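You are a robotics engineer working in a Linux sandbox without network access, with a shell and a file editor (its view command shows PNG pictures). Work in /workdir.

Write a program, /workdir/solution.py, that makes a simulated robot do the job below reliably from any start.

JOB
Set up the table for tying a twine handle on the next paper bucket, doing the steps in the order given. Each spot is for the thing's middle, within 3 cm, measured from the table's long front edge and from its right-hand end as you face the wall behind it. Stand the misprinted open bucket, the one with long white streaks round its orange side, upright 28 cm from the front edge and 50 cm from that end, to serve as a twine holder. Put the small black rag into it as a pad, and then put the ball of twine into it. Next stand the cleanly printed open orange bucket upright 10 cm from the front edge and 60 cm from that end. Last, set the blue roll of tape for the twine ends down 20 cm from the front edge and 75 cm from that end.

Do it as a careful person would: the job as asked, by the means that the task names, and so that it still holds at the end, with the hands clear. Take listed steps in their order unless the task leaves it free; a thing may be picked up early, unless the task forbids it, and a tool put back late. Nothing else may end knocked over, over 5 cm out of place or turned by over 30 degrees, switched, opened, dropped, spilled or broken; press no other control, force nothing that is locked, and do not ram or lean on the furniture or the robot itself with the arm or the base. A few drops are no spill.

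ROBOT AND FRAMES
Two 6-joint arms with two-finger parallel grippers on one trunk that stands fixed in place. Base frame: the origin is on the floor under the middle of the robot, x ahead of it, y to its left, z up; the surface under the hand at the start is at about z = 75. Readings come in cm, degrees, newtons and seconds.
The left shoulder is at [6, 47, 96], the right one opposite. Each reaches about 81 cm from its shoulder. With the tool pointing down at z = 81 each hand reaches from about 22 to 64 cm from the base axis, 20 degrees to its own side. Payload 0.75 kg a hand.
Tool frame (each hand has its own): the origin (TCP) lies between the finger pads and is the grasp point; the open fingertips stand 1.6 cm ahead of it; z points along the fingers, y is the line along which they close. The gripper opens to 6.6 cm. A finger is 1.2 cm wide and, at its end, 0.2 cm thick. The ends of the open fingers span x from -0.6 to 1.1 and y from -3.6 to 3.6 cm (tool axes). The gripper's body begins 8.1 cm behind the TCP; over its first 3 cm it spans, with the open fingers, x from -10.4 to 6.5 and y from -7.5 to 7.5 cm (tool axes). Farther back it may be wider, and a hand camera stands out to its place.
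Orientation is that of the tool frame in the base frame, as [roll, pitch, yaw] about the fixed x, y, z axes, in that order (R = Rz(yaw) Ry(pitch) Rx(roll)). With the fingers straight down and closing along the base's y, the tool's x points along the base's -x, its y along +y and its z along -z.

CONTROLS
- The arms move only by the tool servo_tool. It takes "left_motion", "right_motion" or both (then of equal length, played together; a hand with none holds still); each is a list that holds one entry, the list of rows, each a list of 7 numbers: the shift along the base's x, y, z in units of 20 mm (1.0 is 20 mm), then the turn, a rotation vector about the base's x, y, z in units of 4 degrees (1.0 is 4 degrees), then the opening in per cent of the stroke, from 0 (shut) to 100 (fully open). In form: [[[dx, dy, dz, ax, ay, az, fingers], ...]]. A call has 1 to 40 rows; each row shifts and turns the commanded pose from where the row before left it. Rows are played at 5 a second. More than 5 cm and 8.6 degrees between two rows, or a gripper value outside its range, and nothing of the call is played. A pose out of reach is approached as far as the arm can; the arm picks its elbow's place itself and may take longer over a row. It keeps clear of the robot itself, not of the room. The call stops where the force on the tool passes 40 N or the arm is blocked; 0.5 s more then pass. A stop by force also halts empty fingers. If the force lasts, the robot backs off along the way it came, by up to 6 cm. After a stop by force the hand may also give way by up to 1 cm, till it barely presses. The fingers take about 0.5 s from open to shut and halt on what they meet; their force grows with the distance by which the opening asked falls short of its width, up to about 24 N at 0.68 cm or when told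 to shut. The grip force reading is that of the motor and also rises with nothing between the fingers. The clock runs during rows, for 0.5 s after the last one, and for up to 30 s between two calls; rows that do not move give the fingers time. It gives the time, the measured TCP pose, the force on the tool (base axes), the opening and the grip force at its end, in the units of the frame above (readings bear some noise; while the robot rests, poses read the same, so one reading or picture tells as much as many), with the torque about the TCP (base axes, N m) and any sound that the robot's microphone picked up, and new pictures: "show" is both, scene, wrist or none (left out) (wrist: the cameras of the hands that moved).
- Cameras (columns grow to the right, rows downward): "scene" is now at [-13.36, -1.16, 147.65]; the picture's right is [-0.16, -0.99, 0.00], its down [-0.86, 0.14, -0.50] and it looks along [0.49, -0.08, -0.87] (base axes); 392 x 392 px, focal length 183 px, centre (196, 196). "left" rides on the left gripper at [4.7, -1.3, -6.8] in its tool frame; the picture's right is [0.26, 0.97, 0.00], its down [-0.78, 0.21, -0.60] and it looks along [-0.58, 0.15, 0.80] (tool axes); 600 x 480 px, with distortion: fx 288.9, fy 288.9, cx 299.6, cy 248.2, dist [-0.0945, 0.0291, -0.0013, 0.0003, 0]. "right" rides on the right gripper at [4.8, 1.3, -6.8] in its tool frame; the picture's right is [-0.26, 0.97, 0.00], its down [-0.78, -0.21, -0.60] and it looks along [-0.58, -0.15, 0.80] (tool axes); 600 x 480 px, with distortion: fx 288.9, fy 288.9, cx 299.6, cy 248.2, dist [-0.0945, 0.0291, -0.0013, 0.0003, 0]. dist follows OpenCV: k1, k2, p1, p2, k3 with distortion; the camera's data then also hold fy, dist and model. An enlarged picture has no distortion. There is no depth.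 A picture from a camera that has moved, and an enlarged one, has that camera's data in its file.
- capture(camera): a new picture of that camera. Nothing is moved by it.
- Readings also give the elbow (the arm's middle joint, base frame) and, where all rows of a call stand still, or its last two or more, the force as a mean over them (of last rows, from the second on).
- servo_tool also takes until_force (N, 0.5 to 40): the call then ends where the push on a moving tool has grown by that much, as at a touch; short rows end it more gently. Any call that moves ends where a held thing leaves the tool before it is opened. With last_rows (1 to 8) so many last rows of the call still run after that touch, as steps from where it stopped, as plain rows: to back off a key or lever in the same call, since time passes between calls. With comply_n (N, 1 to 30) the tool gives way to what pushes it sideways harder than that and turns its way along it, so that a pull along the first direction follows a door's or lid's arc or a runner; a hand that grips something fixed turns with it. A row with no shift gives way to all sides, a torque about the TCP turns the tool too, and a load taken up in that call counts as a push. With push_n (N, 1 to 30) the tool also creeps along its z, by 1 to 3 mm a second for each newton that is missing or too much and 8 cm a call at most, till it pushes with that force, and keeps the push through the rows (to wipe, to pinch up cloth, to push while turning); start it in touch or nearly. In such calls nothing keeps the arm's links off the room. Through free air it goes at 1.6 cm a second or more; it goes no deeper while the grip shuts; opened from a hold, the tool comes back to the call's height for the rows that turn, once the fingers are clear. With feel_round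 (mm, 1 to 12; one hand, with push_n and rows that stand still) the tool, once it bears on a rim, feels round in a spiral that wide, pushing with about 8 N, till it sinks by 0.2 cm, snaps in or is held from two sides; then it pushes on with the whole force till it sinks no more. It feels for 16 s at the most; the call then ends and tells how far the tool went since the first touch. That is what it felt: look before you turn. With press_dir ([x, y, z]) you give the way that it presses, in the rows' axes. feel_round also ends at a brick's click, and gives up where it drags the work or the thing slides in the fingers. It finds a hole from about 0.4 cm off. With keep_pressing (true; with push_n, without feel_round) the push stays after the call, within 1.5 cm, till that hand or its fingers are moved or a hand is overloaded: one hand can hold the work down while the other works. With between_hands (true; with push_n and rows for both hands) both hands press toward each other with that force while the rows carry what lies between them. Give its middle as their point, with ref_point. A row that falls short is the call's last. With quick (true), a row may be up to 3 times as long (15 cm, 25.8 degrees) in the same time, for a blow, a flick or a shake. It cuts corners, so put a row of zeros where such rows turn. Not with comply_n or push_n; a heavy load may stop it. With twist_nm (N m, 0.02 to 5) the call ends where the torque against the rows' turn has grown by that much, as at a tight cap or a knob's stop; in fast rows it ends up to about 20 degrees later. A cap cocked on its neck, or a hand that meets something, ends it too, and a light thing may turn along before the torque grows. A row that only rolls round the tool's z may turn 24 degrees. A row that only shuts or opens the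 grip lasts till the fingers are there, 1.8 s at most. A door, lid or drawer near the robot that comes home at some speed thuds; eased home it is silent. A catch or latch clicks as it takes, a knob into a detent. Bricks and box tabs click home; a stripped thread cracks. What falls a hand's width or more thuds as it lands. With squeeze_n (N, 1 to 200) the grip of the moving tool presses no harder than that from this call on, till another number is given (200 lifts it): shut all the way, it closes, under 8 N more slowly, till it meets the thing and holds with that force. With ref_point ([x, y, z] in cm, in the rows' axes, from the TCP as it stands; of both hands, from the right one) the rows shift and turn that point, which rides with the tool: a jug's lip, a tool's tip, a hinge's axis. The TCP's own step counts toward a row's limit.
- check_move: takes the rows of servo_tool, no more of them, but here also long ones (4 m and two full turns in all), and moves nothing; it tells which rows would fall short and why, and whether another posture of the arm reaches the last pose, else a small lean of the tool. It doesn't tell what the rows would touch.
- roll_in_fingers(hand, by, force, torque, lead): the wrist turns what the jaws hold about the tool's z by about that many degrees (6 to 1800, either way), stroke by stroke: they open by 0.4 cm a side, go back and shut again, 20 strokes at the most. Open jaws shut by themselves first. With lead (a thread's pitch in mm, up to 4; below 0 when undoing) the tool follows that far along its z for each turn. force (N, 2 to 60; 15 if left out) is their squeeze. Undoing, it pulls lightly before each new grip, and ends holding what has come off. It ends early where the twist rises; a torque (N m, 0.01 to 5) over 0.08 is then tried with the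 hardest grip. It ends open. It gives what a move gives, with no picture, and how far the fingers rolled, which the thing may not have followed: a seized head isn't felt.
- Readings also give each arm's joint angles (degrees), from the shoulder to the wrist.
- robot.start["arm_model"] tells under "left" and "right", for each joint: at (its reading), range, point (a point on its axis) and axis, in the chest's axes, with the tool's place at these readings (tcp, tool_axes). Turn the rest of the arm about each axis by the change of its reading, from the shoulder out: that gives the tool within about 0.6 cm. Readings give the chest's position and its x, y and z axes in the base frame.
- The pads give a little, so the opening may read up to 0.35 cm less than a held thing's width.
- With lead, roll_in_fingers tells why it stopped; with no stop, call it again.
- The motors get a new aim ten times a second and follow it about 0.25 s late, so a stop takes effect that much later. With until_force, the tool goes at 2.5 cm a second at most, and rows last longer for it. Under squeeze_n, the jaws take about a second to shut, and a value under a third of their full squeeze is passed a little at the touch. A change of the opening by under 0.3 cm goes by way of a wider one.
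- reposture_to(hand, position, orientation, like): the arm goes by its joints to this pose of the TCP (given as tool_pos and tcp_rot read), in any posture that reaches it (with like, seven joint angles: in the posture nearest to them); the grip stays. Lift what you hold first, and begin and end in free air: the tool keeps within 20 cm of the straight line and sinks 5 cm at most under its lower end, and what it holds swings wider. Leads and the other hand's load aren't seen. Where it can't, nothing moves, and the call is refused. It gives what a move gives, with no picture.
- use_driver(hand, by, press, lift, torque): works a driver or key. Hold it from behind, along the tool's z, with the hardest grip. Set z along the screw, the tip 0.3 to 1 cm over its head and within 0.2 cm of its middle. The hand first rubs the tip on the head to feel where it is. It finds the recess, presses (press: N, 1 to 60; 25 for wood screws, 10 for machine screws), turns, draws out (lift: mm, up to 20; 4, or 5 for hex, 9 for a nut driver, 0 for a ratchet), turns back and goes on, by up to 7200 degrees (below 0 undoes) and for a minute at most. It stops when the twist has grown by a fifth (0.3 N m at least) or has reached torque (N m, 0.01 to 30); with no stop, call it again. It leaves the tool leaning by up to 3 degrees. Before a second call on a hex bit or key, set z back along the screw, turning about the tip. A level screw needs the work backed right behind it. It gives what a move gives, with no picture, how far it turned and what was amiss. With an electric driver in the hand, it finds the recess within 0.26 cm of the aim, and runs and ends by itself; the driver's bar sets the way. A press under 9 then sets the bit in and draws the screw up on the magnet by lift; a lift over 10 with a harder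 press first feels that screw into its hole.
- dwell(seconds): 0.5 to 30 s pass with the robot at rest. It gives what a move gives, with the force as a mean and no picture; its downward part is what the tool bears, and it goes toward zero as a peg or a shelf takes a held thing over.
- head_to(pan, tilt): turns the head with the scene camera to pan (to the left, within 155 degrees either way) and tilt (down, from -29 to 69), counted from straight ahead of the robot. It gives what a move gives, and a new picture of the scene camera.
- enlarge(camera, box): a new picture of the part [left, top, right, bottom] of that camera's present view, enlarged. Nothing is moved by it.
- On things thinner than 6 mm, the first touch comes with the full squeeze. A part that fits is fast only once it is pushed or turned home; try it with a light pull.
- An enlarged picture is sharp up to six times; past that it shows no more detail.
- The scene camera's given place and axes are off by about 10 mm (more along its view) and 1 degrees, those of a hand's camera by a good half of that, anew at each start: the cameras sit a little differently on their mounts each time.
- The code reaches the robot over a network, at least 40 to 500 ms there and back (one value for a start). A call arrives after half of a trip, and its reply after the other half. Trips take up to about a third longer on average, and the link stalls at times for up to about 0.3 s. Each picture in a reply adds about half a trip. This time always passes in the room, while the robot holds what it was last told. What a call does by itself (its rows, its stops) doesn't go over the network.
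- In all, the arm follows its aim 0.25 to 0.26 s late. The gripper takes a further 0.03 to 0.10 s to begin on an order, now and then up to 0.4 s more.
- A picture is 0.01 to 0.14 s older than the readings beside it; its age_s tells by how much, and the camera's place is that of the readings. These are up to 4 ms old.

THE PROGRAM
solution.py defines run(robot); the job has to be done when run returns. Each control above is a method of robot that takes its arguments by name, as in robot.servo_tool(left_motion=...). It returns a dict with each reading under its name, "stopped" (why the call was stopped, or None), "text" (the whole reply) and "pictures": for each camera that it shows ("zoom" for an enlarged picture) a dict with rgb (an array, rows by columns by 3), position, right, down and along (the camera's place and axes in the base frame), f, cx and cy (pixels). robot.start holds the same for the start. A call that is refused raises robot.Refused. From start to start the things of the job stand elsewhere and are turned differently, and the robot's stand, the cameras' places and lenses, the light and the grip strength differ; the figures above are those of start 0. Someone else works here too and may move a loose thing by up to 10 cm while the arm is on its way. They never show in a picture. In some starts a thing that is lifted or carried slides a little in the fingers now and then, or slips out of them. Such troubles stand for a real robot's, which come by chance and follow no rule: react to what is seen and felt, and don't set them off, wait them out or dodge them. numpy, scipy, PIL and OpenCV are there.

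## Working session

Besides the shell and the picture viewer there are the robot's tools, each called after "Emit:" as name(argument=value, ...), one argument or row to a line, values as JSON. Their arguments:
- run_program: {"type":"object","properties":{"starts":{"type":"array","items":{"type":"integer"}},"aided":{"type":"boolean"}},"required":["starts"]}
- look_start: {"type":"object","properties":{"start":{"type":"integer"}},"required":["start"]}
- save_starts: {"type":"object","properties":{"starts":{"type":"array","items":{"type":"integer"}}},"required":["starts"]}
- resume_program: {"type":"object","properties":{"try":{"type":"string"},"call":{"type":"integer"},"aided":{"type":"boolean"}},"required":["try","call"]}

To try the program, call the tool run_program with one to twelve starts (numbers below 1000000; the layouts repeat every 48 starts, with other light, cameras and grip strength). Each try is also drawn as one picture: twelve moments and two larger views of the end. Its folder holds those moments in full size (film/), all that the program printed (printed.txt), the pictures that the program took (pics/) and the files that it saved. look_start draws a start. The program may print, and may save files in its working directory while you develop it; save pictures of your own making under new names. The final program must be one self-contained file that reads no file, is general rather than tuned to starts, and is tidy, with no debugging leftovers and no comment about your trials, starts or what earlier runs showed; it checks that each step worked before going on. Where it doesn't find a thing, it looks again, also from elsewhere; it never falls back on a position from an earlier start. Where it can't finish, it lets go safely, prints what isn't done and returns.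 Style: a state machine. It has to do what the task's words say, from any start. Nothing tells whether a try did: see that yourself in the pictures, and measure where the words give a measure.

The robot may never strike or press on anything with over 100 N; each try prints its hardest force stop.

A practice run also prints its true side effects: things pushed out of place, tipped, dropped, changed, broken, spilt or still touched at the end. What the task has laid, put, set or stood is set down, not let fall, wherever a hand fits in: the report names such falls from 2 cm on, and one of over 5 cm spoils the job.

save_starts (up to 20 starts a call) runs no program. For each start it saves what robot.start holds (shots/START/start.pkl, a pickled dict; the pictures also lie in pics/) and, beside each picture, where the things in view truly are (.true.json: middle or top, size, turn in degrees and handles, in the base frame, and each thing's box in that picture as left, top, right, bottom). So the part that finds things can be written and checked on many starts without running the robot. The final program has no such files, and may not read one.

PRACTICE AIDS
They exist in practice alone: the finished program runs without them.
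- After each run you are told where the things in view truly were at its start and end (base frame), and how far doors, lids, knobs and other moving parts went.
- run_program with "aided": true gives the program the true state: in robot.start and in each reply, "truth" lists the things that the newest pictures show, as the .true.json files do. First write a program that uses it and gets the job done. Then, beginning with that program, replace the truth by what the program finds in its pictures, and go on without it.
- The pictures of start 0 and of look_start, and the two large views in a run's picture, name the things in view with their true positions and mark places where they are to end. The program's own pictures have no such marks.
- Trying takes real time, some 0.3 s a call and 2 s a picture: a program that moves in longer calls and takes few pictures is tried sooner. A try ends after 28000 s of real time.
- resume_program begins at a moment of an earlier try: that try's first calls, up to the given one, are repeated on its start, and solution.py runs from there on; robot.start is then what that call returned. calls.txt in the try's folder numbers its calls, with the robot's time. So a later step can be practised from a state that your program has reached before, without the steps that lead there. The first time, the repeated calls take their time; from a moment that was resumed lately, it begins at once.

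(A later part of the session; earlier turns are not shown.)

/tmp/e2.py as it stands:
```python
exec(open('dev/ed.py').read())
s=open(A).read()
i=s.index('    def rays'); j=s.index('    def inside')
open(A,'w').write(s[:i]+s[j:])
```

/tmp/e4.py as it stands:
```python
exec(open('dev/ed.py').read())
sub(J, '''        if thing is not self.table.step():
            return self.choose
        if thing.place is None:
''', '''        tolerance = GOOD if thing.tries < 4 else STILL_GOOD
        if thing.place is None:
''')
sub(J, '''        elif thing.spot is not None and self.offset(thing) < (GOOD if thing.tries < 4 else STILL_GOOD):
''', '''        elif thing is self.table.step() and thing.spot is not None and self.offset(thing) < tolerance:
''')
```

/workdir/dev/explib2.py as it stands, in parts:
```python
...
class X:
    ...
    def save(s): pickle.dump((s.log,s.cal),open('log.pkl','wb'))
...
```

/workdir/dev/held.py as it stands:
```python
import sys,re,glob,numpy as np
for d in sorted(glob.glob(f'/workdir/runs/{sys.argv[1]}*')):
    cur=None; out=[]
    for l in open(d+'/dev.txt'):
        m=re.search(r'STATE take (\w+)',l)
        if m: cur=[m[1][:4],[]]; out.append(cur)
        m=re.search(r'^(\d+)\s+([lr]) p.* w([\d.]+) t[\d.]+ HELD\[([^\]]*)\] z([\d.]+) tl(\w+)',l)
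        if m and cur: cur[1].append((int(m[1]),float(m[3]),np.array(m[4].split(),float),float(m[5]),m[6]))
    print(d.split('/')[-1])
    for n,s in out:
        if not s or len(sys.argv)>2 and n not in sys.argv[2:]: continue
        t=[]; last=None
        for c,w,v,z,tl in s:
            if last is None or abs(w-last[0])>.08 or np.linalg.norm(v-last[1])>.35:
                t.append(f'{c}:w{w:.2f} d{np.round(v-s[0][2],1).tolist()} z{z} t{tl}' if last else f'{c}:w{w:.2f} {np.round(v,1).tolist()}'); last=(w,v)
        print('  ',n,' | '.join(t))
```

View /tmp/m4251.png

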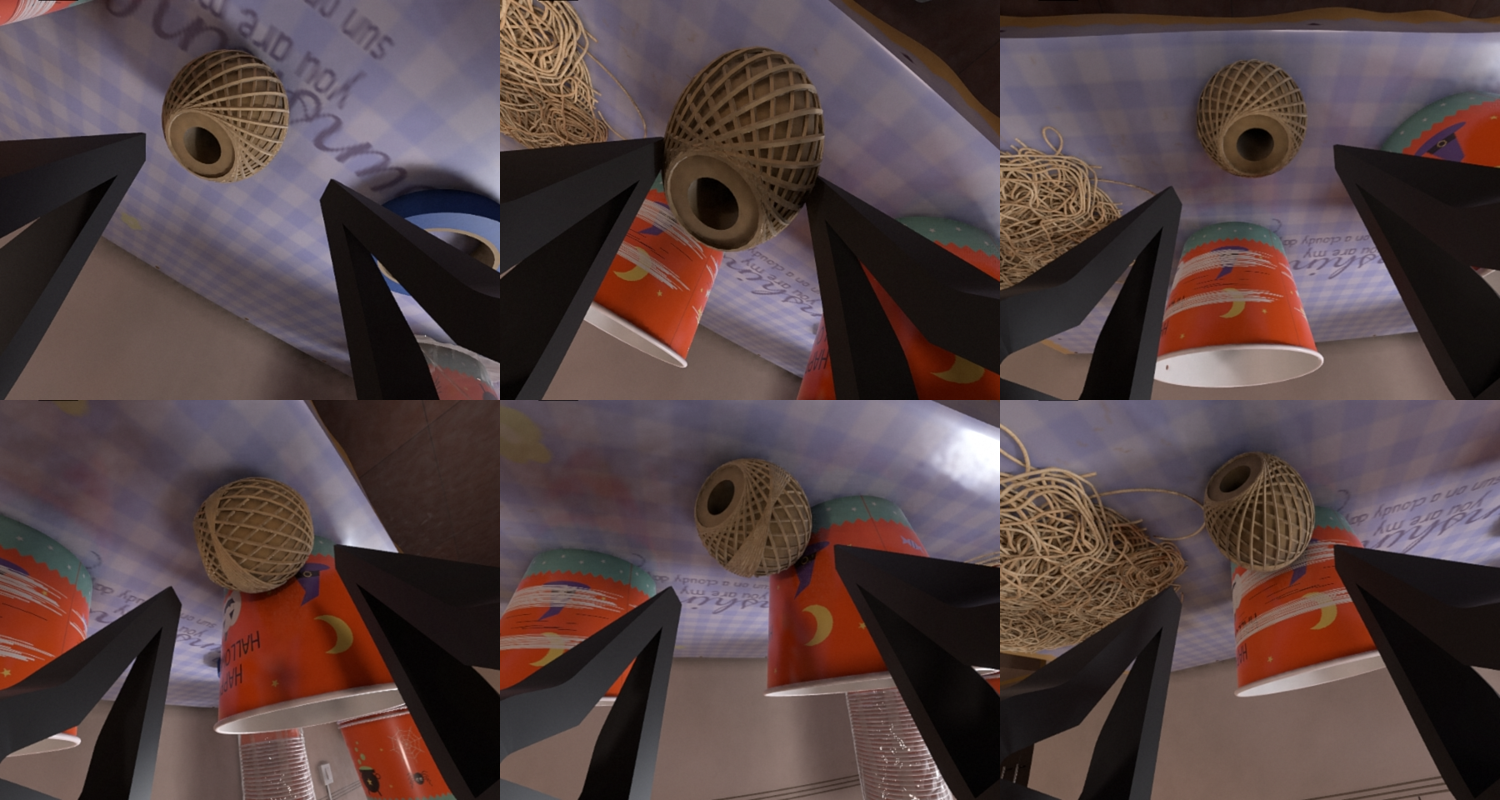

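```bash
cd /workdir && grep -n "STATE\|HELD\|SETBACK\|plan\|find ball\|LOWERED\|TEXT\|MOVED" runs/045_start4251/dev.txt | sed -n '/STATE reach ball/,/STATE reach clean/p' | cut -c1-260 | head -90; cat dev/xs.py; cat dev/build.sh
```

```text
113:63 STATE reach ball of twine {'at': 63, 'centre': [57.0, 9.0, 78.6], 'tilt': 0}
114:63    plan ball of twine left 31 [33.2 -6.2] 6.9s
117:65    find ball of twine: True [57.3  9. ]  err[ 0.3 -0. ] at65 z78.6 tilt0
120:67    find ball of twine: True [57.3  8.9]  err[ 0.3 -0.1] at67 z78.6 tilt0
121:67 STATE take ball of twine {'at': 67, 'centre': [57.0, 9.0, 78.6], 'tilt': 0}
125:70    LOWERED True [ 0.1  -0.01  0.06]
130:75   l p[56.52  9.4  81.33] ln24 yw15 lag[-0.29 -0.1   0.24] F[6.6, -5.5, 4.3] w5.48 t127.3 HELD[0.31 0.19 2.83] z78.6 tl2 {'squeeze_n': 200} 
131:76   l p[55.47 10.15 81.57] ln21 yw16 lag[-1.05  0.74 -3.25] F[-1.6, 1.3, -9.9] w5.45 t129.3 HELD[0.32 0.27 2.81] z78.8 tl1  
132:77   l p[56.99  9.08 85.83] ln23 yw16 lag[-0.61  0.41 -1.26] F[-19.6, 14.2, -4.2] w5.45 t130.7 HELD[0.37 0.22 2.9 ] z83.0 tl1  
133:78   l p[56.63  9.35 84.1 ] ln23 yw16 lag[-0.48  0.36 -0.99] F[12.5, -9.3, 1.5] w5.45 t132.1 HELD[0.3  0.23 2.88] z81.3 tl1  
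134:78 STATE carry ball of twine {'at': 78, 'centre': [57.2, 8.8, 81.3], 'tilt': 1}
135:79   l p[56.43  9.62 94.96] ln24 yw16 lag[-0.19  0.27 -3.04] F[10.4, -7.1, -4.4] w5.45 t135.1 HELD[0.34 0.18 2.86] z92.2 tl2  
136:80   l p[32.31 -5.17 86.08] ln23 yw15 lag[-0.21  0.25  0.15] F[2.4, -5.9, 5.2] w5.45 t141.5 HELD[0.38 0.4  3.  ] z83.1 tl1  
138:81 STATE put ball of twine {'at': 81, 'centre': [32.8, -5.6, 83.1], 'tilt': 1}
139:82   l p[32.4  -4.9  82.48] ln22 yw15 lag[-0.3   0.68 -0.35] F[-6.7, 16.6, 2.5] w5.45 t143.4 HELD[0.45 0.37 2.88] z79.6 tl1  
140:83   l p[32.54 -5.46 81.84] ln22 yw15 lag[-0.27  0.64 -0.4 ] F[-7.8, 19.8, 1.5] w5.45 t144.4 HELD[0.4  0.32 2.86] z79.0 tl1  
141:83    LOWERED True [ 0.02 -0.04 -0.1 ]
142:84   l p[32.52 -5.4  81.8 ] ln22 yw15 lag[-0.3   0.7  -1.04] F[-5.5, 14.2, -1.7] w5.45 t145.4 HELD[0.38 0.35 2.92] z78.9 tl1  
147:88    MOVED ball of twine [33.0, -5.8, 78.6] 87 [33.2, -6.4, 78.6]
151:90 STATE check ball of twine {'at': 90, 'centre': [33.2, -6.4, 78.6], 'tilt': 0}
153:91    find ball of twine: True [33.5 -6.5]  err[ 0.3 -0.1] at91 z78.6 tilt0
154:91 STATE choose ball of twine {'at': 91, 'centre': [33.2, -6.4, 78.6], 'tilt': 0}
158:93    find ball of twine: True [33.4 -6.4]  err[ 0.2 -0. ] at93 z78.6 tilt0
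160:93 STATE reach ball of twine {'at': 93, 'centre': [33.2, -6.4, 78.6], 'tilt': 0}
161:93    plan ball of twine right 3 None 1.8s
164:95    find ball of twine: True [33.5 -6.5]  err[ 0.3 -0.1] at95 z78.6 tilt0
167:97    find ball of twine: True [33.4 -6.5]  err[ 0.2 -0.1] at97 z78.6 tilt0
168:97 STATE take ball of twine {'at': 97, 'centre': [33.2, -6.4, 78.6], 'tilt': 0}
172:100    LOWERED True [-0.18 -0.09 -0.14]
174:102    MOVED ball of twine [33.3, -6.5, 78.6] 101 [33.3, -6.8, 78.6]
175:102   r p[33.36 -6.55 81.81] ln8 yw0 lag[-0.32 -0.3   0.32] F[-7.3, -8.7, 3.9] w5.21 t174.1 HELD[ 0.46 -0.38  3.17] z78.6 tl0 {'squeeze_n': 200} 
176:103   r p[32.97 -7.28 83.35] ln6 yw0 lag[-0.39 -0.74 -1.98] F[0.9, 1.6, -10.3] w5.21 t176.1 HELD[ 0.4  -0.35  3.22] z80.1 tl2  
177:104   r p[33.38 -6.56 84.66] ln6 yw0 lag[-0.35 -0.75 -1.63] F[-1.4, -4.0, -8.8] w5.21 t177.2 HELD[ 0.41 -0.39  3.13] z81.5 tl2  
178:104 STATE carry ball of twine {'at': 104, 'centre': [33.3, -6.9, 81.5], 'tilt': 2}
179:105   r p[ 33.32  -6.61 101.16] ln5 yw0 lag[-0.06 -0.04 -1.84] F[-0.3, -1.8, -10.3] w5.21 t180.9 HELD[ 0.39 -0.45  3.25] z97.9 tl4  
180:106   r p[ 33.35  -6.53 103.28] ln5 yw0 lag[-0.09 -0.01 -1.57] F[-2.7, -6.1, -9.0] w5.21 t182.0 HELD[ 0.45 -0.44  3.25] z100.0 tl3  
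181:107   r p[53.62 -6.82 99.44] ln26 yw30 lag[-0.11 -0.12 -0.09] F[2.0, 1.4, 4.8] w5.21 t186.4 HELD[ 0.52 -0.33  3.21] z96.3 tl18  
184:108 STATE put ball of twine {'at': 108, 'centre': [54.4, -6.4, 96.3], 'tilt': 18}
185:109   r p[53.63 -6.93 95.73] ln25 yw30 lag[-0.1  -0.27  0.15] F[3.1, 3.4, 5.4] w5.21 t188.6 HELD[ 0.48 -0.34  3.2 ] z92.6 tl18  
186:110   r p[53.69 -6.81 93.17] ln24 yw30 lag[-0.03 -0.35  0.15] F[4.3, 2.1, 6.2] w5.21 t190.2 HELD[ 0.48 -0.3   3.12] z90.1 tl17  
187:111   r p[53.48 -6.76 90.15] ln23 yw30 lag[-0.17 -0.43  0.13] F[-1.8, -3.2, 3.9] w5.21 t192.0 HELD[ 0.48 -0.34  3.2 ] z87.0 tl16  
188:112   r p[53.6  -6.68 87.6 ] ln23 yw30 lag[-0.19 -0.46  0.05] F[-2.4, -2.7, 4.1] w5.21 t193.6 HELD[ 0.45 -0.3   3.15] z84.5 tl16  
189:113   r p[53.39 -6.59 85.49] ln22 yw30 lag[-0.43 -0.44 -0.14] F[-9.3, -7.6, 2.1] w5.21 t194.9 HELD[ 0.52 -0.25  3.22] z82.3 tl15  
190:114   r p[53.51 -6.48 83.96] ln22 yw30 lag[-0.55 -0.33 -0.35] F[-18.8, -15.7, 1.4] w5.21 t196.1 HELD[ 0.46 -0.36  3.2 ] z80.8 tl15  
191:114    LOWERED True [-0.11  0.12 -0.2 ]
192:115   r p[53.47 -6.53 83.99] ln22 yw30 lag[-0.59 -0.38 -0.97] F[-15.3, -12.9, -2.5] w5.21 t197.1 HELD[ 0.48 -0.29  3.22] z80.8 tl14  
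194:116    MOVED misprinted bucket [52.1, -8.3, 82.2] 115 [52.3, -8.1, 82.2]
200:120 STATE check ball of twine {'at': 120, 'centre': [55.2, -5.7, 80.2], 'tilt': 4}
206:123 STATE choose ball of twine {'at': 123, 'centre': [55.2, -5.7, 80.2], 'tilt': 4}
211:125 STATE reach clean bucket {'at': 125, 'centre': [37.2, 13.7, 82.2], 'tilt': 0}


_run = run
def run(robot):
    robot.start['pictures'] = {s: robot.capture(camera=s)['pictures'][s] for s in ('left', 'right')}
    _run(robot)
#!/bin/bash
cd /workdir
if [ "$1" = final ]; then cat src/*.py > solution.py; else cat src/*.py dev/tail.py > solution.py; fi
python3 -c "import ast;ast.parse(open('solution.py').read())"; wc -l solution.py
```

```bash
cd /workdir && cat > dev/xb1.py <<'E'


def run(robot):
    s = robot.start
    print(s['text'][:1500])
    r = robot.capture(camera='right')
    print([t for t in r.get('truth', []) if 'ball' in t['name']])
    for i in range(5):
        r = robot.servo_tool(right_motion=[[[0, 0, 0.7, 0, 0, 0, 0]] * 3], show='wrist')
        print(r['stopped'], r['right_tool_pos'], r['right_gripper_width'], r['right_grasp_force'], [t['centre'] for t in r.get('truth', []) if 'ball' in t['name']])
E
cat src/*.py dev/xb1.py > solution.py; ls dev; grep -n -i "ball" dev/*.md dev/*.txt 2>/dev/null | head
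```

```text
b1.py
b2.py
build.sh
carry.sh
cloth.py
common.py
data.pkl
dlib.py
e1.py
e2.py
e3.py
e4.py
e5.py
e6.py
e7.py
e8.py
ed.py
explib.py
explib2.py
far.py
held.py
hid.py
lib.py
m1.png
m2.png
m2.py
mc.py
mkdata.py
mont.py
p1.py
p2.py
p3.py
p4.py
r1.py
r2.py
rel.py
s1.py
s2.py
s3.py
s4.py
sag.py
show.py
solution_final_candidate1.py
src_bak1
src_bak2
src_v0
sum.py
t1.py
t10.py
t11.py
t12.py
t13.py
t14.py
t2.py
t3.py
t4.py
t5.py
t6.py
t7.py
t8.py
t9.py
tab.py
tail.py
x1.py
x2.py
x3.py
x4.py
x5.py
x6.py
xb1.py
xr1.py
xr2.py
xr3.py
xr4.py
xs.py
```

Emit:
resume_program(
  try="044_start4251",
  call=104,
  aided=true,
)

```text
start 4251: the program ran to its end; ended at 190 s after 6 calls; force stops 0; side effects: ball was dropped, not set down; ball of twine was let fall 7 cm into its place; picture: runs/046_start4251/film.png
truly, at the start (base frame, cm): misprinted bucket middle [37.9, -8.9, 82.2], turned -90.0 degrees; work table middle [61.4, 61.4, 37.5], turned -90.0 degrees; rag middle [65.3, -33.0, 76.3], its own corners [[63.6, -28.7, 76.4], [66.0, -38.3, 76.4], [65.5, -37.7, 75.3], [63.1, -28.0, 75.3]], 33% lying open; ball of twine middle [57.0, 9.0, 78.6], turned -90.0 degrees; blank bucket middle [37.2, 13.7, 82.2], turned -68.0 degrees; masking tape middle [57.5, 28.2, 76.2], turned -95.0 degrees; finished bucket middle [42.0, 47.9, 96.1], turned 60.0 degrees; finished bucket middle [42.0, 47.9, 95.2], turned 50.0 degrees; finished bucket middle [42.0, 47.9, 94.3], turned 70.0 degrees; finished bucket middle [42.0, 47.9, 93.5], turned 40.0 degrees; twine length middle [40.1, -21.6, 75.1]; finished bucket middle [42.0, 47.9, 92.6], turned 80.0 degrees; twine length middle [33.7, -28.0, 75.1]; finished bucket middle [42.0, 47.9, 91.7], turned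 60.0 degrees; twine length middle [38.2, -29.3, 76.7]; finished bucket middle [42.0, 47.9, 90.8], turned 30.0 degrees
truly, at the end (base frame, cm): misprinted bucket middle [52.1, -8.1, 82.2], turned -116.0 degrees; work table middle [61.4, 61.4, 37.5], turned -90.0 degrees; rag middle [53.6, -9.6, 77.3], its own corners [[49.3, -6.9, 77.1], [56.0, -13.9, 78.5], [57.5, -12.2, 76.8], [49.8, -7.6, 76.1]], 35% lying open; ball of twine middle [33.2, -5.1, 78.6], turned -68.0 degrees; blank bucket middle [37.2, 13.7, 82.2], turned -68.0 degrees; masking tape middle [57.5, 28.2, 76.2], turned -95.0 degrees; finished bucket middle [42.0, 47.9, 96.1], turned 60.0 degrees; finished bucket middle [42.0, 47.9, 95.2], turned 50.0 degrees; finished bucket middle [42.0, 47.9, 94.3], turned 70.0 degrees; finished bucket middle [42.0, 47.9, 93.5], turned 40.0 degrees; finished bucket middle [42.0, 47.9, 92.6], turned 80.0 degrees; finished bucket middle [42.0, 47.9, 91.7], turned 60.0 degrees; finished bucket middle [42.0, 47.9, 90.8], turned 30.0 degrees; finished bucket middle [42.0, 47.9, 90.0], turned 70.0 degrees; finished bucket middle [42.0, 47.9, 89.1], turned 50.0 degrees; finished bucket middle [42.0, 47.9, 88.2], turned 90.0 degrees
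time_s: 183.0
left_tool_pos: [25.66, 36.28, 112.27]
left_tcp_rot: [-177.9, -1.5, 177.2]
left_force: [1.8, -2.8, 0.1]
left_wrist_torque: [0.0, -0.12, 0.05]
left_gripper_width: 4.0
left_grasp_force: 0.1
left_joint angles: [26.4, -24.0, 0.0, 101.7, 2.6, 102.8, 24.1]
left_elbow: [0.01, 49.98, 125.81]
right_tool_pos: [31.38, -5.93, 84.32]
right_tcp_rot: [-178.3, 7.9, -160.1]
right_force: [-0.6, -4.2, -8.2]
right_wrist_torque: [0.3, -0.28, 0.05]
right_gripper_width: 5.37
right_grasp_force: 25.7
right_joint angles: [61.0, 30.6, 0.0, 88.8, -7.8, 56.1, 45.2]
right_elbow: [15.9, -29.2, 118.8]
right joints allow a turn about the tool's z of: [130.0, -220.0]
chest position: [-0.0, 0.0, 95.99]
chest axes: [[1.0, 0.0, 0.0], [0.0, 1.0, 0.0], [0.0, 0.0, 1.0]]
head pan, tilt: [5.0, 50.0]
[{'name': 'ball of twine', 'centre': [31.1, -5.6, 81.4], 'size': [7.4, 7.4, 7.2], 'yaw': -87.0, 'tilt': 1, 'foot_top_z': [77.7, 85.1]}]
None [31.39, -5.8, 88.26] 5.37 25.9 [[31.0, -5.5, 85.3]]
stopped in row 3 (right hand): the held thing left the tool; the commanded pose is now the measured one [31.33, -5.41, 92.62] 0.0 24.0 [[32.1, -5.6, 78.8]]
None [31.26, -5.5, 95.19] 0.0 24.8 [[34.8, -4.4, 78.7]]
None [31.45, -5.34, 99.36] 0.0 24.6 [[33.8, -4.9, 78.6]]
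None [31.56, -5.16, 104.44] 0.0 24.3 [[33.3, -5.1, 78.6]]
```

```bash
cd /workdir && ls runs/046_start4251/pics; python - <<'E'
from PIL import Image
import glob
fs=sorted(glob.glob('runs/046_start4251/pics/*right.png'))[-6:]
print(fs)
W=Image.new('RGB',(1800,480))
for i,f in enumerate(fs[:3]):
    W.paste(Image.open(f),((i%3)*600,0))
W.save('/tmp/m4251b.png')
E
cat > dev/xb1.py <<'E'


def run(robot):
    for i in range(3):
        r = robot.dwell(seconds=3)
        print(r['stopped'], r['right_tool_pos'], r['right_gripper_width'], r['right_grasp_force'])
    for i in range(8):
        r = robot.servo_tool(right_motion=[[[0, 0, 0.5, 0, 0, 0, 0]] * 2], show='wrist')
        print(r['stopped'], r['time_s'], r['right_tool_pos'], r['right_gripper_width'], r['right_grasp_force'], [t['centre'] for t in r.get('truth', []) if 'ball' in t['name']])
E
cat src/*.py dev/xb1.py > solution.py
```

```text
129_right.json
129_right.png
130_right.json
130_right.png
131_right.json
131_right.png
132_right.json
132_right.png
133_right.json
133_right.png
134_right.json
134_right.png
['runs/046_start4251/pics/129_right.png', 'runs/046_start4251/pics/130_right.png', 'runs/046_start4251/pics/131_right.png', 'runs/046_start4251/pics/132_right.png', 'runs/046_start4251/pics/133_right.png', 'runs/046_start4251/pics/134_right.png']
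```

View /tmp/m4251b.png

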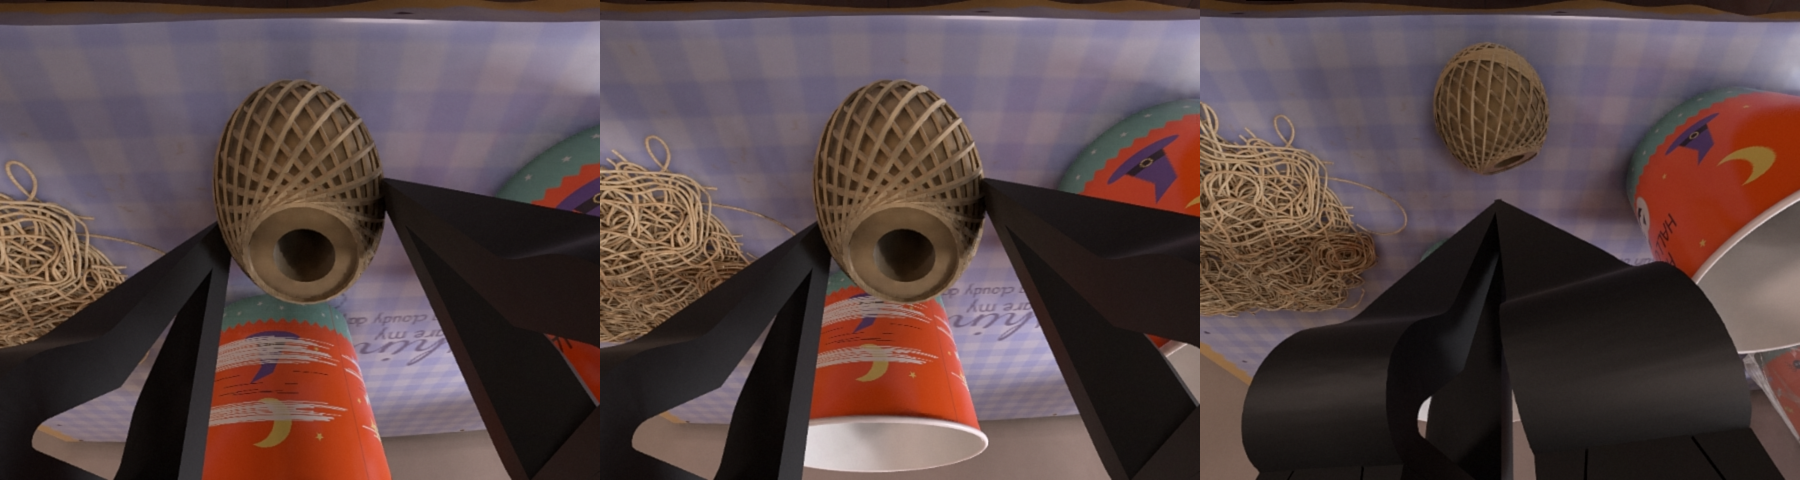

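Emit:
resume_program(
  try="044_start4251",
  call=104,
  aided=true,
)

```text
start 4251: the program ran to its end; ended at 202 s after 11 calls; force stops 0; side effects: ball was dropped, not set down; ball of twine was let fall 6 cm into its place; picture: runs/047_start4251/film.png
truly, at the start (base frame, cm): misprinted bucket middle [37.9, -8.9, 82.2], turned -90.0 degrees; work table middle [61.4, 61.4, 37.5], turned -90.0 degrees; rag middle [65.3, -33.0, 76.3], its own corners [[63.6, -28.7, 76.4], [66.0, -38.3, 76.4], [65.5, -37.7, 75.3], [63.1, -28.0, 75.3]], 33% lying open; ball of twine middle [57.0, 9.0, 78.6], turned -90.0 degrees; blank bucket middle [37.2, 13.7, 82.2], turned -68.0 degrees; masking tape middle [57.5, 28.2, 76.2], turned -95.0 degrees; finished bucket middle [42.0, 47.9, 96.1], turned 60.0 degrees; finished bucket middle [42.0, 47.9, 95.2], turned 50.0 degrees; finished bucket middle [42.0, 47.9, 94.3], turned 70.0 degrees; finished bucket middle [42.0, 47.9, 93.5], turned 40.0 degrees; twine length middle [40.1, -21.6, 75.1]; finished bucket middle [42.0, 47.9, 92.6], turned 80.0 degrees; twine length middle [33.7, -28.0, 75.1]; finished bucket middle [42.0, 47.9, 91.7], turned 60.0 degrees; twine length middle [38.2, -29.3, 76.7]; finished bucket middle [42.0, 47.9, 90.8], turned 30.0 degrees
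truly, at the end (base frame, cm): misprinted bucket middle [52.1, -8.1, 82.2], turned -116.0 degrees; work table middle [61.4, 61.4, 37.5], turned -90.0 degrees; ball of twine middle [33.2, -4.9, 78.6], turned -77.0 degrees; blank bucket middle [37.2, 13.7, 82.2], turned -68.0 degrees; masking tape middle [57.5, 28.2, 76.2], turned -95.0 degrees; finished bucket middle [42.0, 47.9, 96.1], turned 60.0 degrees; finished bucket middle [42.0, 47.9, 95.2], turned 50.0 degrees; finished bucket middle [42.0, 47.9, 94.3], turned 70.0 degrees; finished bucket middle [42.0, 47.9, 93.5], turned 40.0 degrees; finished bucket middle [42.0, 47.9, 92.6], turned 80.0 degrees; finished bucket middle [42.0, 47.9, 91.7], turned 60.0 degrees; twine length middle [40.1, -21.6, 75.1]; finished bucket middle [42.0, 47.9, 90.8], turned 30.0 degrees; finished bucket middle [42.0, 47.9, 90.0], turned 70.0 degrees; finished bucket middle [42.0, 47.9, 89.1], turned 50.0 degrees; twine length middle [43.3, -24.2, 75.8]
None [31.39, -5.82, 84.52] 5.37 25.9
None [31.39, -5.74, 84.63] 5.37 25.6
None [31.43, -5.68, 84.71] 5.37 25.6
None 194.6 [31.29, -5.92, 85.98] 5.37 25.6 [[30.9, -5.6, 83.0]]
None 195.7 [31.35, -5.79, 87.85] 5.37 25.6 [[31.0, -5.5, 84.9]]
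None 197.2 [31.39, -5.5, 90.41] 0.0 17.6 [[34.8, -4.3, 78.7]]
stopped in row 1 (right hand): the held thing left the tool; the commanded pose is now the measured one 197.9 [31.44, -5.54, 90.55] 0.0 18.4 [[34.9, -4.4, 78.7]]
None 198.9 [31.32, -5.82, 91.06] 0.0 17.4 [[33.2, -4.9, 78.6]]
None 199.9 [31.43, -5.67, 92.89] 0.0 18.7 [[33.8, -4.7, 78.6]]
None 201.0 [31.46, -5.63, 94.73] 0.0 18.0 [[33.3, -4.8, 78.6]]
None 202.0 [31.43, -5.5, 96.77] 0.0 18.6 [[33.2, -4.9, 78.6]]
```

```bash
cd /workdir && for f in dev/e?.py dev/x?.py dev/b?.py dev/held.py; do echo "== $f: $(grep -c -i ball $f) $(head -3 $f | tr '\n' ' ' | cut -c1-150)"; done; ls runs | sed 's/_start.*//' | uniq -c | tr '\n' ';'; grep -l "left the tool" runs/*/printed.txt
```

```text
== dev/e1.py: 0 exec(open('dev/ed.py').read()) sub(D,'''    def settle(self, p, tolerance):''','''    def go(self, p, R, speed):         self.follow(self.eased(*self.
== dev/e2.py: 15 def run(robot):     x=X(robot); L=x.L     b=np.array(x.truth['ball of twine']['centre']) 
== dev/e3.py: 1 def run(robot):     x=X(robot); L=x.L; B='ball of twine'     b=np.array(x.truth[B]['centre']) 
== dev/e4.py: 1 def run(robot):     x=X(robot); L=x.L; B='ball of twine'     b=np.array(x.truth[B]['centre']) 
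== dev/e5.py: 0 def run(robot):     x=X(robot); L=x.L; Rh=x.R     Rh.go([35,-35,108],DOWN) 
== dev/e6.py: 1 def frame(z,y):     z=unit(z); y=unit(y-z*(y@z)); return np.stack([np.cross(y,z),y,z],1) def wall_grip(side,c,r,z,slope,flip=1,az=None): 
== dev/e7.py: 2 def run(robot):     x=X(robot); L=x.L; Rh=x.R; M='misprinted bucket'; B='blank bucket'; T='masking tape'; W='ball of twine'     F,E=x.corner 
== dev/e8.py: 0 def run(robot):     x=X(robot); L=x.L; Rh=x.R     def Y(a): return turn(np.radians(a)*UP)@DOWN 
== dev/ed.py: 0 def sub(f,a,b):     s=open(f).read(); assert s.count(a)==1,(f,a,s.count(a)); open(f,'w').write(s.replace(a,b)) A='src/a_base.py'; B='src/b_arm.py'; C=
== dev/x1.py: 3 def run(robot):     _note(robot.start); j = Job(robot); j.survey(); j.identify()     b = j.table.things[2]; h = j.hands[1]; j.use(h); j.thing = b 
== dev/x2.py: 3 def run(robot):     _note(robot.start); j = Job(robot); j.survey(); j.identify()     b = j.table.things[2]; h = j.hands[1]; j.use(h); j.thing = b 
== dev/x3.py: 0 def run(robot):     _note(robot.start); j = Job(robot); _J.append(j); j.survey(); j.identify()     b = j.table.things[2]; h = j.hands[1]; j.use(h); j.
== dev/x4.py: 3  _st = Job.streaks def _streaks(self, bucket, hand): 
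== dev/x5.py: 0  _ch = Job.choose def _choose(self): 
== dev/x6.py: 0  _rg = Rag.grips def _grips(self, side): 
== dev/xs.py: 0   _run = run 
== dev/b1.py: 0 exec(open('/workdir/dev/lib.py').read()) def parts(colours, area):     grid, allowed = grid_round(area, RIM_R + 1, RIM_Z - 0.15) 
== dev/b2.py: 0 exec(open('/workdir/dev/lib.py').read()) _pk=peaks; SC=[] def peaks(score,grid,least,apart): 
== dev/held.py: 0 import sys,re,glob,numpy as np for d in sorted(glob.glob(f'/workdir/runs/{sys.argv[1]}*')):     cur=None; out=[] 
      1 002;      1 004;      1 005;      2 006;      1 007;      1 008;      1 009;      6 010;      1 011;      1 012;      1 013;      2 014;      1 015;      4 016;      1 017;      6 018;      2 019;      6 020;      6 021;      1 022;      2 023;      2 024;      2 025;      8 026;      1 027;      1 028;      1 029;      1 030;      1 031;      1 032;      1 033;      1 034;      1 035;      1 036;      9 037;      4 038;     10 039;      8 040;      1 041;      1 042;     12 043;     12 044;      1 045;      1 046;      1 047;runs/026_start65/printed.txt
runs/026_start72/printed.txt
runs/039_start1256/printed.txt
runs/044_start4251/printed.txt
runs/046_start4251/printed.txt
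runs/047_start4251/printed.txt
```

```bash
cd /workdir && cat dev/e2.py dev/e3.py dev/e4.py dev/x1.py dev/x2.py | cut -c1-200; for d in 026_start65 026_start72 039_start1256; do echo == $d; cat runs/$d/printed.txt | cut -c1-200; grep -B6 -A2 "left the tool" runs/$d/dev.txt | cut -c1-200 | head -14; done
```

```text
def run(robot):
    x=X(robot); L=x.L
    b=np.array(x.truth['ball of twine']['centre'])
    R=tilted('left',b,6,-30)
    x.R.go([30,-30,108],DOWN); x.R.look()
    L.go(b+[-4,3,20],tilted('left',b,15,-30)); L.look()
    # straddle
    def tcp(tip,R): return tip-R@np.array([.28,0,1.58])
    p=tcp(b-6*R[:,2],R); L.go(p,R); L.look(); L.settle(p,R); x.show('ball of twine')
    for d in (4,2.5,1.7,1.1,.5,0):
        p=tcp(b-d*R[:,2],R); L.by(p-L.pose()[0],speed=.7); L.look(); x.show('ball of twine')
    L.fingers(0,show='wrist'); x.show('ball of twine')
    L.by([0,0,1.5],speed=.7,show='both'); x.show('ball of twine')
    L.by([0,0,1.5],speed=.7,hold=10,show='both'); x.show('ball of twine')
    L.by([0,0,-2.8],speed=.7,show='wrist'); x.show('ball of twine')
    L.fingers(100); L.by([0,0,6],show='wrist');L.look(); x.show('ball of twine')
    # hole
    b=np.array(x.truth['ball of twine']['centre']); top=b+[0,0,3.6]
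    L.fingers(65); w=x.last['left_gripper_width']
    def tcp(tip,R): return tip-R@np.array([.2,-w/2-.35,1.58])
    p=tcp(top+[0,0,2],R); L.go(p,R); L.look(); L.settle(p,R)
    for d in (.7,-.3,-1,-1.6,-2.1):
        p=tcp(top+[0,0,d],R); L.by(p-L.pose()[0],speed=.7); L.look(); x.show('ball of twine')
    L.by(R[:,1]*-(w/2-.6),grip=0,speed=.5,hold=3,show='wrist'); x.show('ball of twine')
    L.by([0,0,1.5],speed=.7,show='both'); x.show('ball of twine')
    L.by([0,0,1.5],speed=.7,hold=10,show='both'); x.show('ball of twine')
    L.by([0,0,-2.8],speed=.7,show='wrist'); x.show('ball of twine')
    L.fingers(40); L.by([0,0,6],show='wrist'); x.show('ball of twine')
    x.save()
def run(robot):
    x=X(robot); L=x.L; B='ball of twine'
    b=np.array(x.truth[B]['centre'])
    R=tilted('left',b,8,-30)
    L.go(b+[-4,3,20],tilted('left',b,15,-30)); L.look()
    def tcp(tip,R): return tip-R@np.array([.28,0,1.58])
    def down(p):
        for i in range(3):
            d=p-L.pose()[0]
            if abs(d[2])<.08: break
            L.by(d,speed=.7)
    for h,sq in ((2.5,200),(2.1,200),(2.1,8),(1.75,200)):
        print('== straddle',h,sq)
        b=np.array(x.truth[B]['centre'])
        p=tcp(b-7*R[:,2],R); L.go(p,R)
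        p=tcp(b-4.5*R[:,2],R); L.go(p,R); L.look()
        down(tcp(b-h*R[:,2],R))
        L.fingers(0,show='wrist',squeeze_n=sq); x.show(B)
        z=L.cmd[0].copy()
        L.by([0,0,4],speed=.7,hold=10,show='wrist'); x.show(B)
        L.raw(z,L.cmd[1],speed=.7,show='wrist'); x.show(B)
        L.fingers(100); L.by([0,0,7],show='wrist'); x.show(B)
        if x.truth[B]['centre'][2]>79.5 or x.truth[B]['tilt']>20: break
    x.save()
def run(robot):
    x=X(robot); L=x.L; B='ball of twine'
    b=np.array(x.truth[B]['centre'])
    R=tilted('left',b,5,-30)
    L.go(b+[-4,3,20],tilted('left',b,15,-30)); L.look()
    top=b+[0,0,3.6]
    L.fingers(60); w=x.last['left_gripper_width']
    def tcp(tip,R): return tip-R@np.array([.2,-w/2-.35,1.58])
    p=tcp(top+[0,0,4],R); L.go(p,R); L.look()
    for d in (2,.7,-.3,-1,-1.6,-2.1):
        p=tcp(top+[0,0,d],R); L.by(p-L.pose()[0],speed=.7); L.look(); x.show(B)
    L.by(R[:,1]*-(w/2-1.0),grip=0,speed=.5,hold=3,show='wrist'); x.show(B)
    z=L.cmd[0].copy()
    L.by([0,0,5],speed=.7,hold=10,show='both'); x.show(B)
    L.raw(z,L.cmd[1],speed=.7,show='wrist'); x.show(B)
    L.fingers(55); L.by([0,0,7],show='wrist'); x.show(B)
    x.save()
def run(robot):
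    _note(robot.start); j = Job(robot); j.survey(); j.identify()
    b = j.table.things[2]; h = j.hands[1]; j.use(h); j.thing = b
    def tell(tag):
        h.look(); t = _T['ball of twine']; p, R = h.pose(); c = np.array(t['centre']) + [j.off[0], j.off[1], 0]
        _log('##', tag, 'w', h.width(), 'gf', h.rig.readings['left_grasp_force'], 'ball', t['centre'], t['tilt'], 'in tool', ((c - p) @ R - [.28, 0, 1.58]).round(2))
    R = tool_axes(np.radians(10) * heading(-125.), np.array(-75.))
    def grip_at(d): return at_height(b.place, 78.6) - R @ (0.28, 0, 1.58 + d)
    j.travel(h, grip_at(15), R); j.find_near(b, h.look()); j.off = b.place - _T['ball of twine']['centre'][:2]
    for d in (2.1, 2.35, 2.6, 2.85):
        h.follow(h.between(h.pose(), (grip_at(8), R)), 1.5); j.find_near(b, h.look())
        p = grip_at(d); h.lower(p + .6 * UP, R); h.settle(p, .2); tell(f'--- {d} open')
        h.grip(0); tell('closed')
        h.play([(h.command[0] + 4.5 * UP, h.command[1])], 1.0); tell('lifted')
        c = h.command
        h.play([(c[0] + [-8, 0, 0], c[1]), c, (c[0] + [-8, 0, 0], c[1]), c], 3.0); h.rig.call('dwell', seconds=20); tell('swung')
        if h.width() > 1:
            h.lower(p + .6 * UP, R); h.play([(h.command[0] + 1.3 * UP, h.command[1])], 1.0); tell('down')
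        h.grip(100); tell('opened')
        h.play([(h.command[0] + 3.5 * UP, h.command[1])], 1.0)
def run(robot):
    _note(robot.start); j = Job(robot); j.survey(); j.identify()
    b = j.table.things[2]; h = j.hands[1]; j.use(h); j.thing = b
    def tell(tag):
        h.look(); t = _T['ball of twine']; p, R = h.pose(); c = np.array(t['centre']) + [j.off[0], j.off[1], 0]
        _log('##', tag, 'w', h.width(), 'gf', h.rig.readings['left_grasp_force'], 'ball', t['centre'], t['tilt'], 'in tool', ((c - p) @ R - [.28, 0, 1.58]).round(2), 'lag', (h.read()[0]-h.command[0]).
    R = tool_axes(np.radians(8) * heading(-125.), np.array(-75.))
    h.opening = 65
    def grip_at(d): return at_height(b.place, 82.2 + d) - R @ (0.28, 0.065 * 33 + 0.3, 1.58)
    j.travel(h, grip_at(12), R); j.find_near(b, h.look()); j.off = b.place - _T['ball of twine']['centre'][:2]
    h.follow(h.between(h.pose(), (grip_at(4), R)), 1.5); j.find_near(b, h.look())
    h.lower(grip_at(1.2), R); h.settle(grip_at(.7), .15); tell('over')
    for d in (0, -.6, -1.2, -1.8):
        h.play([(h.command[0] - 0.6 * UP, h.command[1])], 1.0); tell(f'{d}')
    h.grip(0); tell('closed')
    h.play([(h.command[0] + 4.5 * UP, h.command[1])], 1.0); tell('lifted')
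    h.play([(h.command[0] - 4.5 * UP, h.command[1])], 1.0); h.grip(65); tell('opened')
    h.play([(h.command[0] + 6 * UP, h.command[1])], 1.0); tell('up')
    _log('END')
== 026_start65
The misprinted bucket stands 0.8 cm from its spot.
The rag is in the holder.
The ball of twine is in the holder.
The clean bucket stands 0.3 cm from its spot.
Setback: the left arm stopped: stopped in row 9 (left hand): the held thing left the tool; the commanded pose is now the measured one.
The tape stands 0.8 cm from its spot.
The table is set up.
154   l p[49.47 30.9  77.66] ln2 yw-135 lag[-0.29  0.36  0.12] F[4.2, -0.9, 4.0] w4.64 t288.6   
155   l p[49.53 30.59 77.24] ln2 yw-135 lag[-0.54  0.43  0.06] F[-12.7, 6.2, 3.5] w4.64 t289.7   
156   l p[49.82 30.46 77.18] ln2 yw-135 lag[-0.5   0.37 -0.06] F[-13.7, 5.3, 3.1] w4.64 t290.9   
157   l p[49.84 30.42 77.22] ln2 yw-135 lag[-0.48  0.33 -0.02] F[-10.3, 3.3, 4.7] w1.61 t292.5   
158   l p[48.72 30.89 78.83] ln4 yw-135 lag[-1.11  0.47 -1.91] F[-1.6, 0.1, -10.3] w1.6 t294.6   
158 STATE carry tape {'at': 150, 'centre': [53.1, 27.2, 76.2], 'tilt': 0}
159    TEXT ['stopped in row 9 (left hand): the held thing left the tool; the commanded pose is now the measured one']
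159   l p[40.16 32.74 79.17] ln2 yw-138 lag[0. 0. 0.] F[-10.6, 2.4, 0.9] w0.0 t297.4   stopped in row 9 (left hand): the held thing left the tool; the commanded pose is now the measured one
159 SETBACK the left arm stopped: stopped in row 9 (left hand): the held thing left the tool; the commanded pose is now the measured one
159 STATE recover tape {'at': 150, 'centre': [53.1, 27.2, 76.2], 'tilt': 0}
159    before release {'at': 150, 'centre': [53.1, 27.2, 76.2], 'tilt': 0}
== 026_start72
The misprinted bucket stands 1.1 cm from its spot.
The rag is in the holder.
Setback: the left arm stopped: stopped in row 3 (left hand): the held thing left the tool; the commanded pose is now the measured one.
The ball of twine is in the holder.
Setback: the hand did not get down to the clean bucket.
Setback: the hand did not get down to the clean bucket.
The clean bucket stands 0.9 cm from its spot.
The tape stands 0.0 cm from its spot.
The table is set up.
67   l p[49.1 18.4 85.5] ln8 yw-60 lag[0.   0.22 0.32] F[2.8, -0.7, 4.9] w6.59 t116.5   
68   l p[49.08 18.04 83.78] ln8 yw-60 lag[-0.08  0.23  0.29] F[3.2, -2.1, 4.5] w6.59 t117.9   
69   l p[49.16 17.85 82.41] ln8 yw-60 lag[-0.05  0.31  0.36] F[2.0, 0.1, 4.9] w6.59 t119.1   
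70   l p[49.12 17.63 81.86] ln8 yw-60 lag[-0.17  0.5   0.46] F[-13.0, 9.1, 6.3] w6.59 t120.1   
71   l p[49.18 17.51 81.78] ln8 yw-60 lag[-0.11  0.38  0.38] F[-10.5, 6.1, 4.7] w5.25 t121.5 HELD[-0.2   0.4   3.21] z78.6 tl0  
72   l p[48.48 17.99 82.95] ln7 yw-60 lag[-0.7   0.48 -2.27] F[2.3, -1.4, -8.9] w5.22 t123.5 HELD[-0.3   0.3   3.18] z79.8 tl3  
73    TEXT ['stopped in row 3 (left hand): the held thing left the tool; the commanded pose is now the measured one']
73   l p[49.42 17.38 85.23] ln7 yw-59 lag[0. 0. 0.] F[-7.0, 4.0, -1.3] w0.0 t125.6 HELD[-0.03  0.2   6.67] z78.6 tl0  stopped in row 3 (left hand): the held thing left the tool; the commanded pose is 
73 SETBACK the left arm stopped: stopped in row 3 (left hand): the held thing left the tool; the commanded pose is now the measured one
73 STATE recover ball of twine {'at': 73, 'centre': [49.5, 16.6, 78.6], 'tilt': 0}
73    before release {'at': 73, 'centre': [49.5, 16.6, 78.6], 'tilt': 0}
== 039_start1256
The misprinted bucket stands 0.9 cm from its spot.
The rag is in the holder.
Setback: the left arm stopped: stopped in row 10 (left hand): the held thing left the tool; the commanded pose is now the measured one.
The ball of twine is in the holder.
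The clean bucket stands 0.1 cm from its spot.
The tape stands 0.4 cm from its spot.
The table is set up.
74   l p[57.18 10.39 81.79] ln23 yw15 lag[-0.36  0.24  0.48] F[-20.9, 14.7, 5.5] w6.6 t150.2   
75   l p[57.16 10.35 81.59] ln23 yw15 lag[-0.21  0.03  0.48] F[9.8, -8.1, 6.4] w6.6 t151.3   
76   l p[57.08 10.39 81.43] ln23 yw15 lag[-0.15 -0.14  0.32] F[18.3, -14.4, 5.6] w6.6 t152.3   
77   l p[56.97 10.3  81.48] ln24 yw15 lag[-0.26 -0.24  0.37] F[-6.4, 2.8, 2.8] w5.38 t153.8 HELD[0.26 0.45 3.02] z78.5 tl1 {'squeeze_n': 200} 
78   l p[55.98 11.03 81.91] ln21 yw15 lag[-1.    0.74 -3.06] F[4.6, -3.2, -8.2] w5.33 t156.4 HELD[0.29 0.5  3.22] z78.7 tl2  
78 STATE carry ball of twine {'at': 78, 'centre': [56.5, 10.7, 78.7], 'tilt': 2}
79    TEXT ['stopped in row 10 (left hand): the held thing left the tool; the commanded pose is now the measured one']
79   l p[55.5  11.44 90.01] ln19 yw15 lag[0. 0. 0.] F[10.1, -6.3, 5.4] w0.0 t159.4 HELD[ 2.4   3.45 10.62] z78.6 tl0  stopped in row 10 (left hand): the held thing left the tool; the commanded pose is
79 SETBACK the left arm stopped: stopped in row 10 (left hand): the held thing left the tool; the commanded pose is now the measured one
79 STATE recover ball of twine {'at': 79, 'centre': [55.1, 11.8, 78.6], 'tilt': 0}
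79    before release {'at': 79, 'centre': [55.1, 11.8, 78.6], 'tilt': 0}
```

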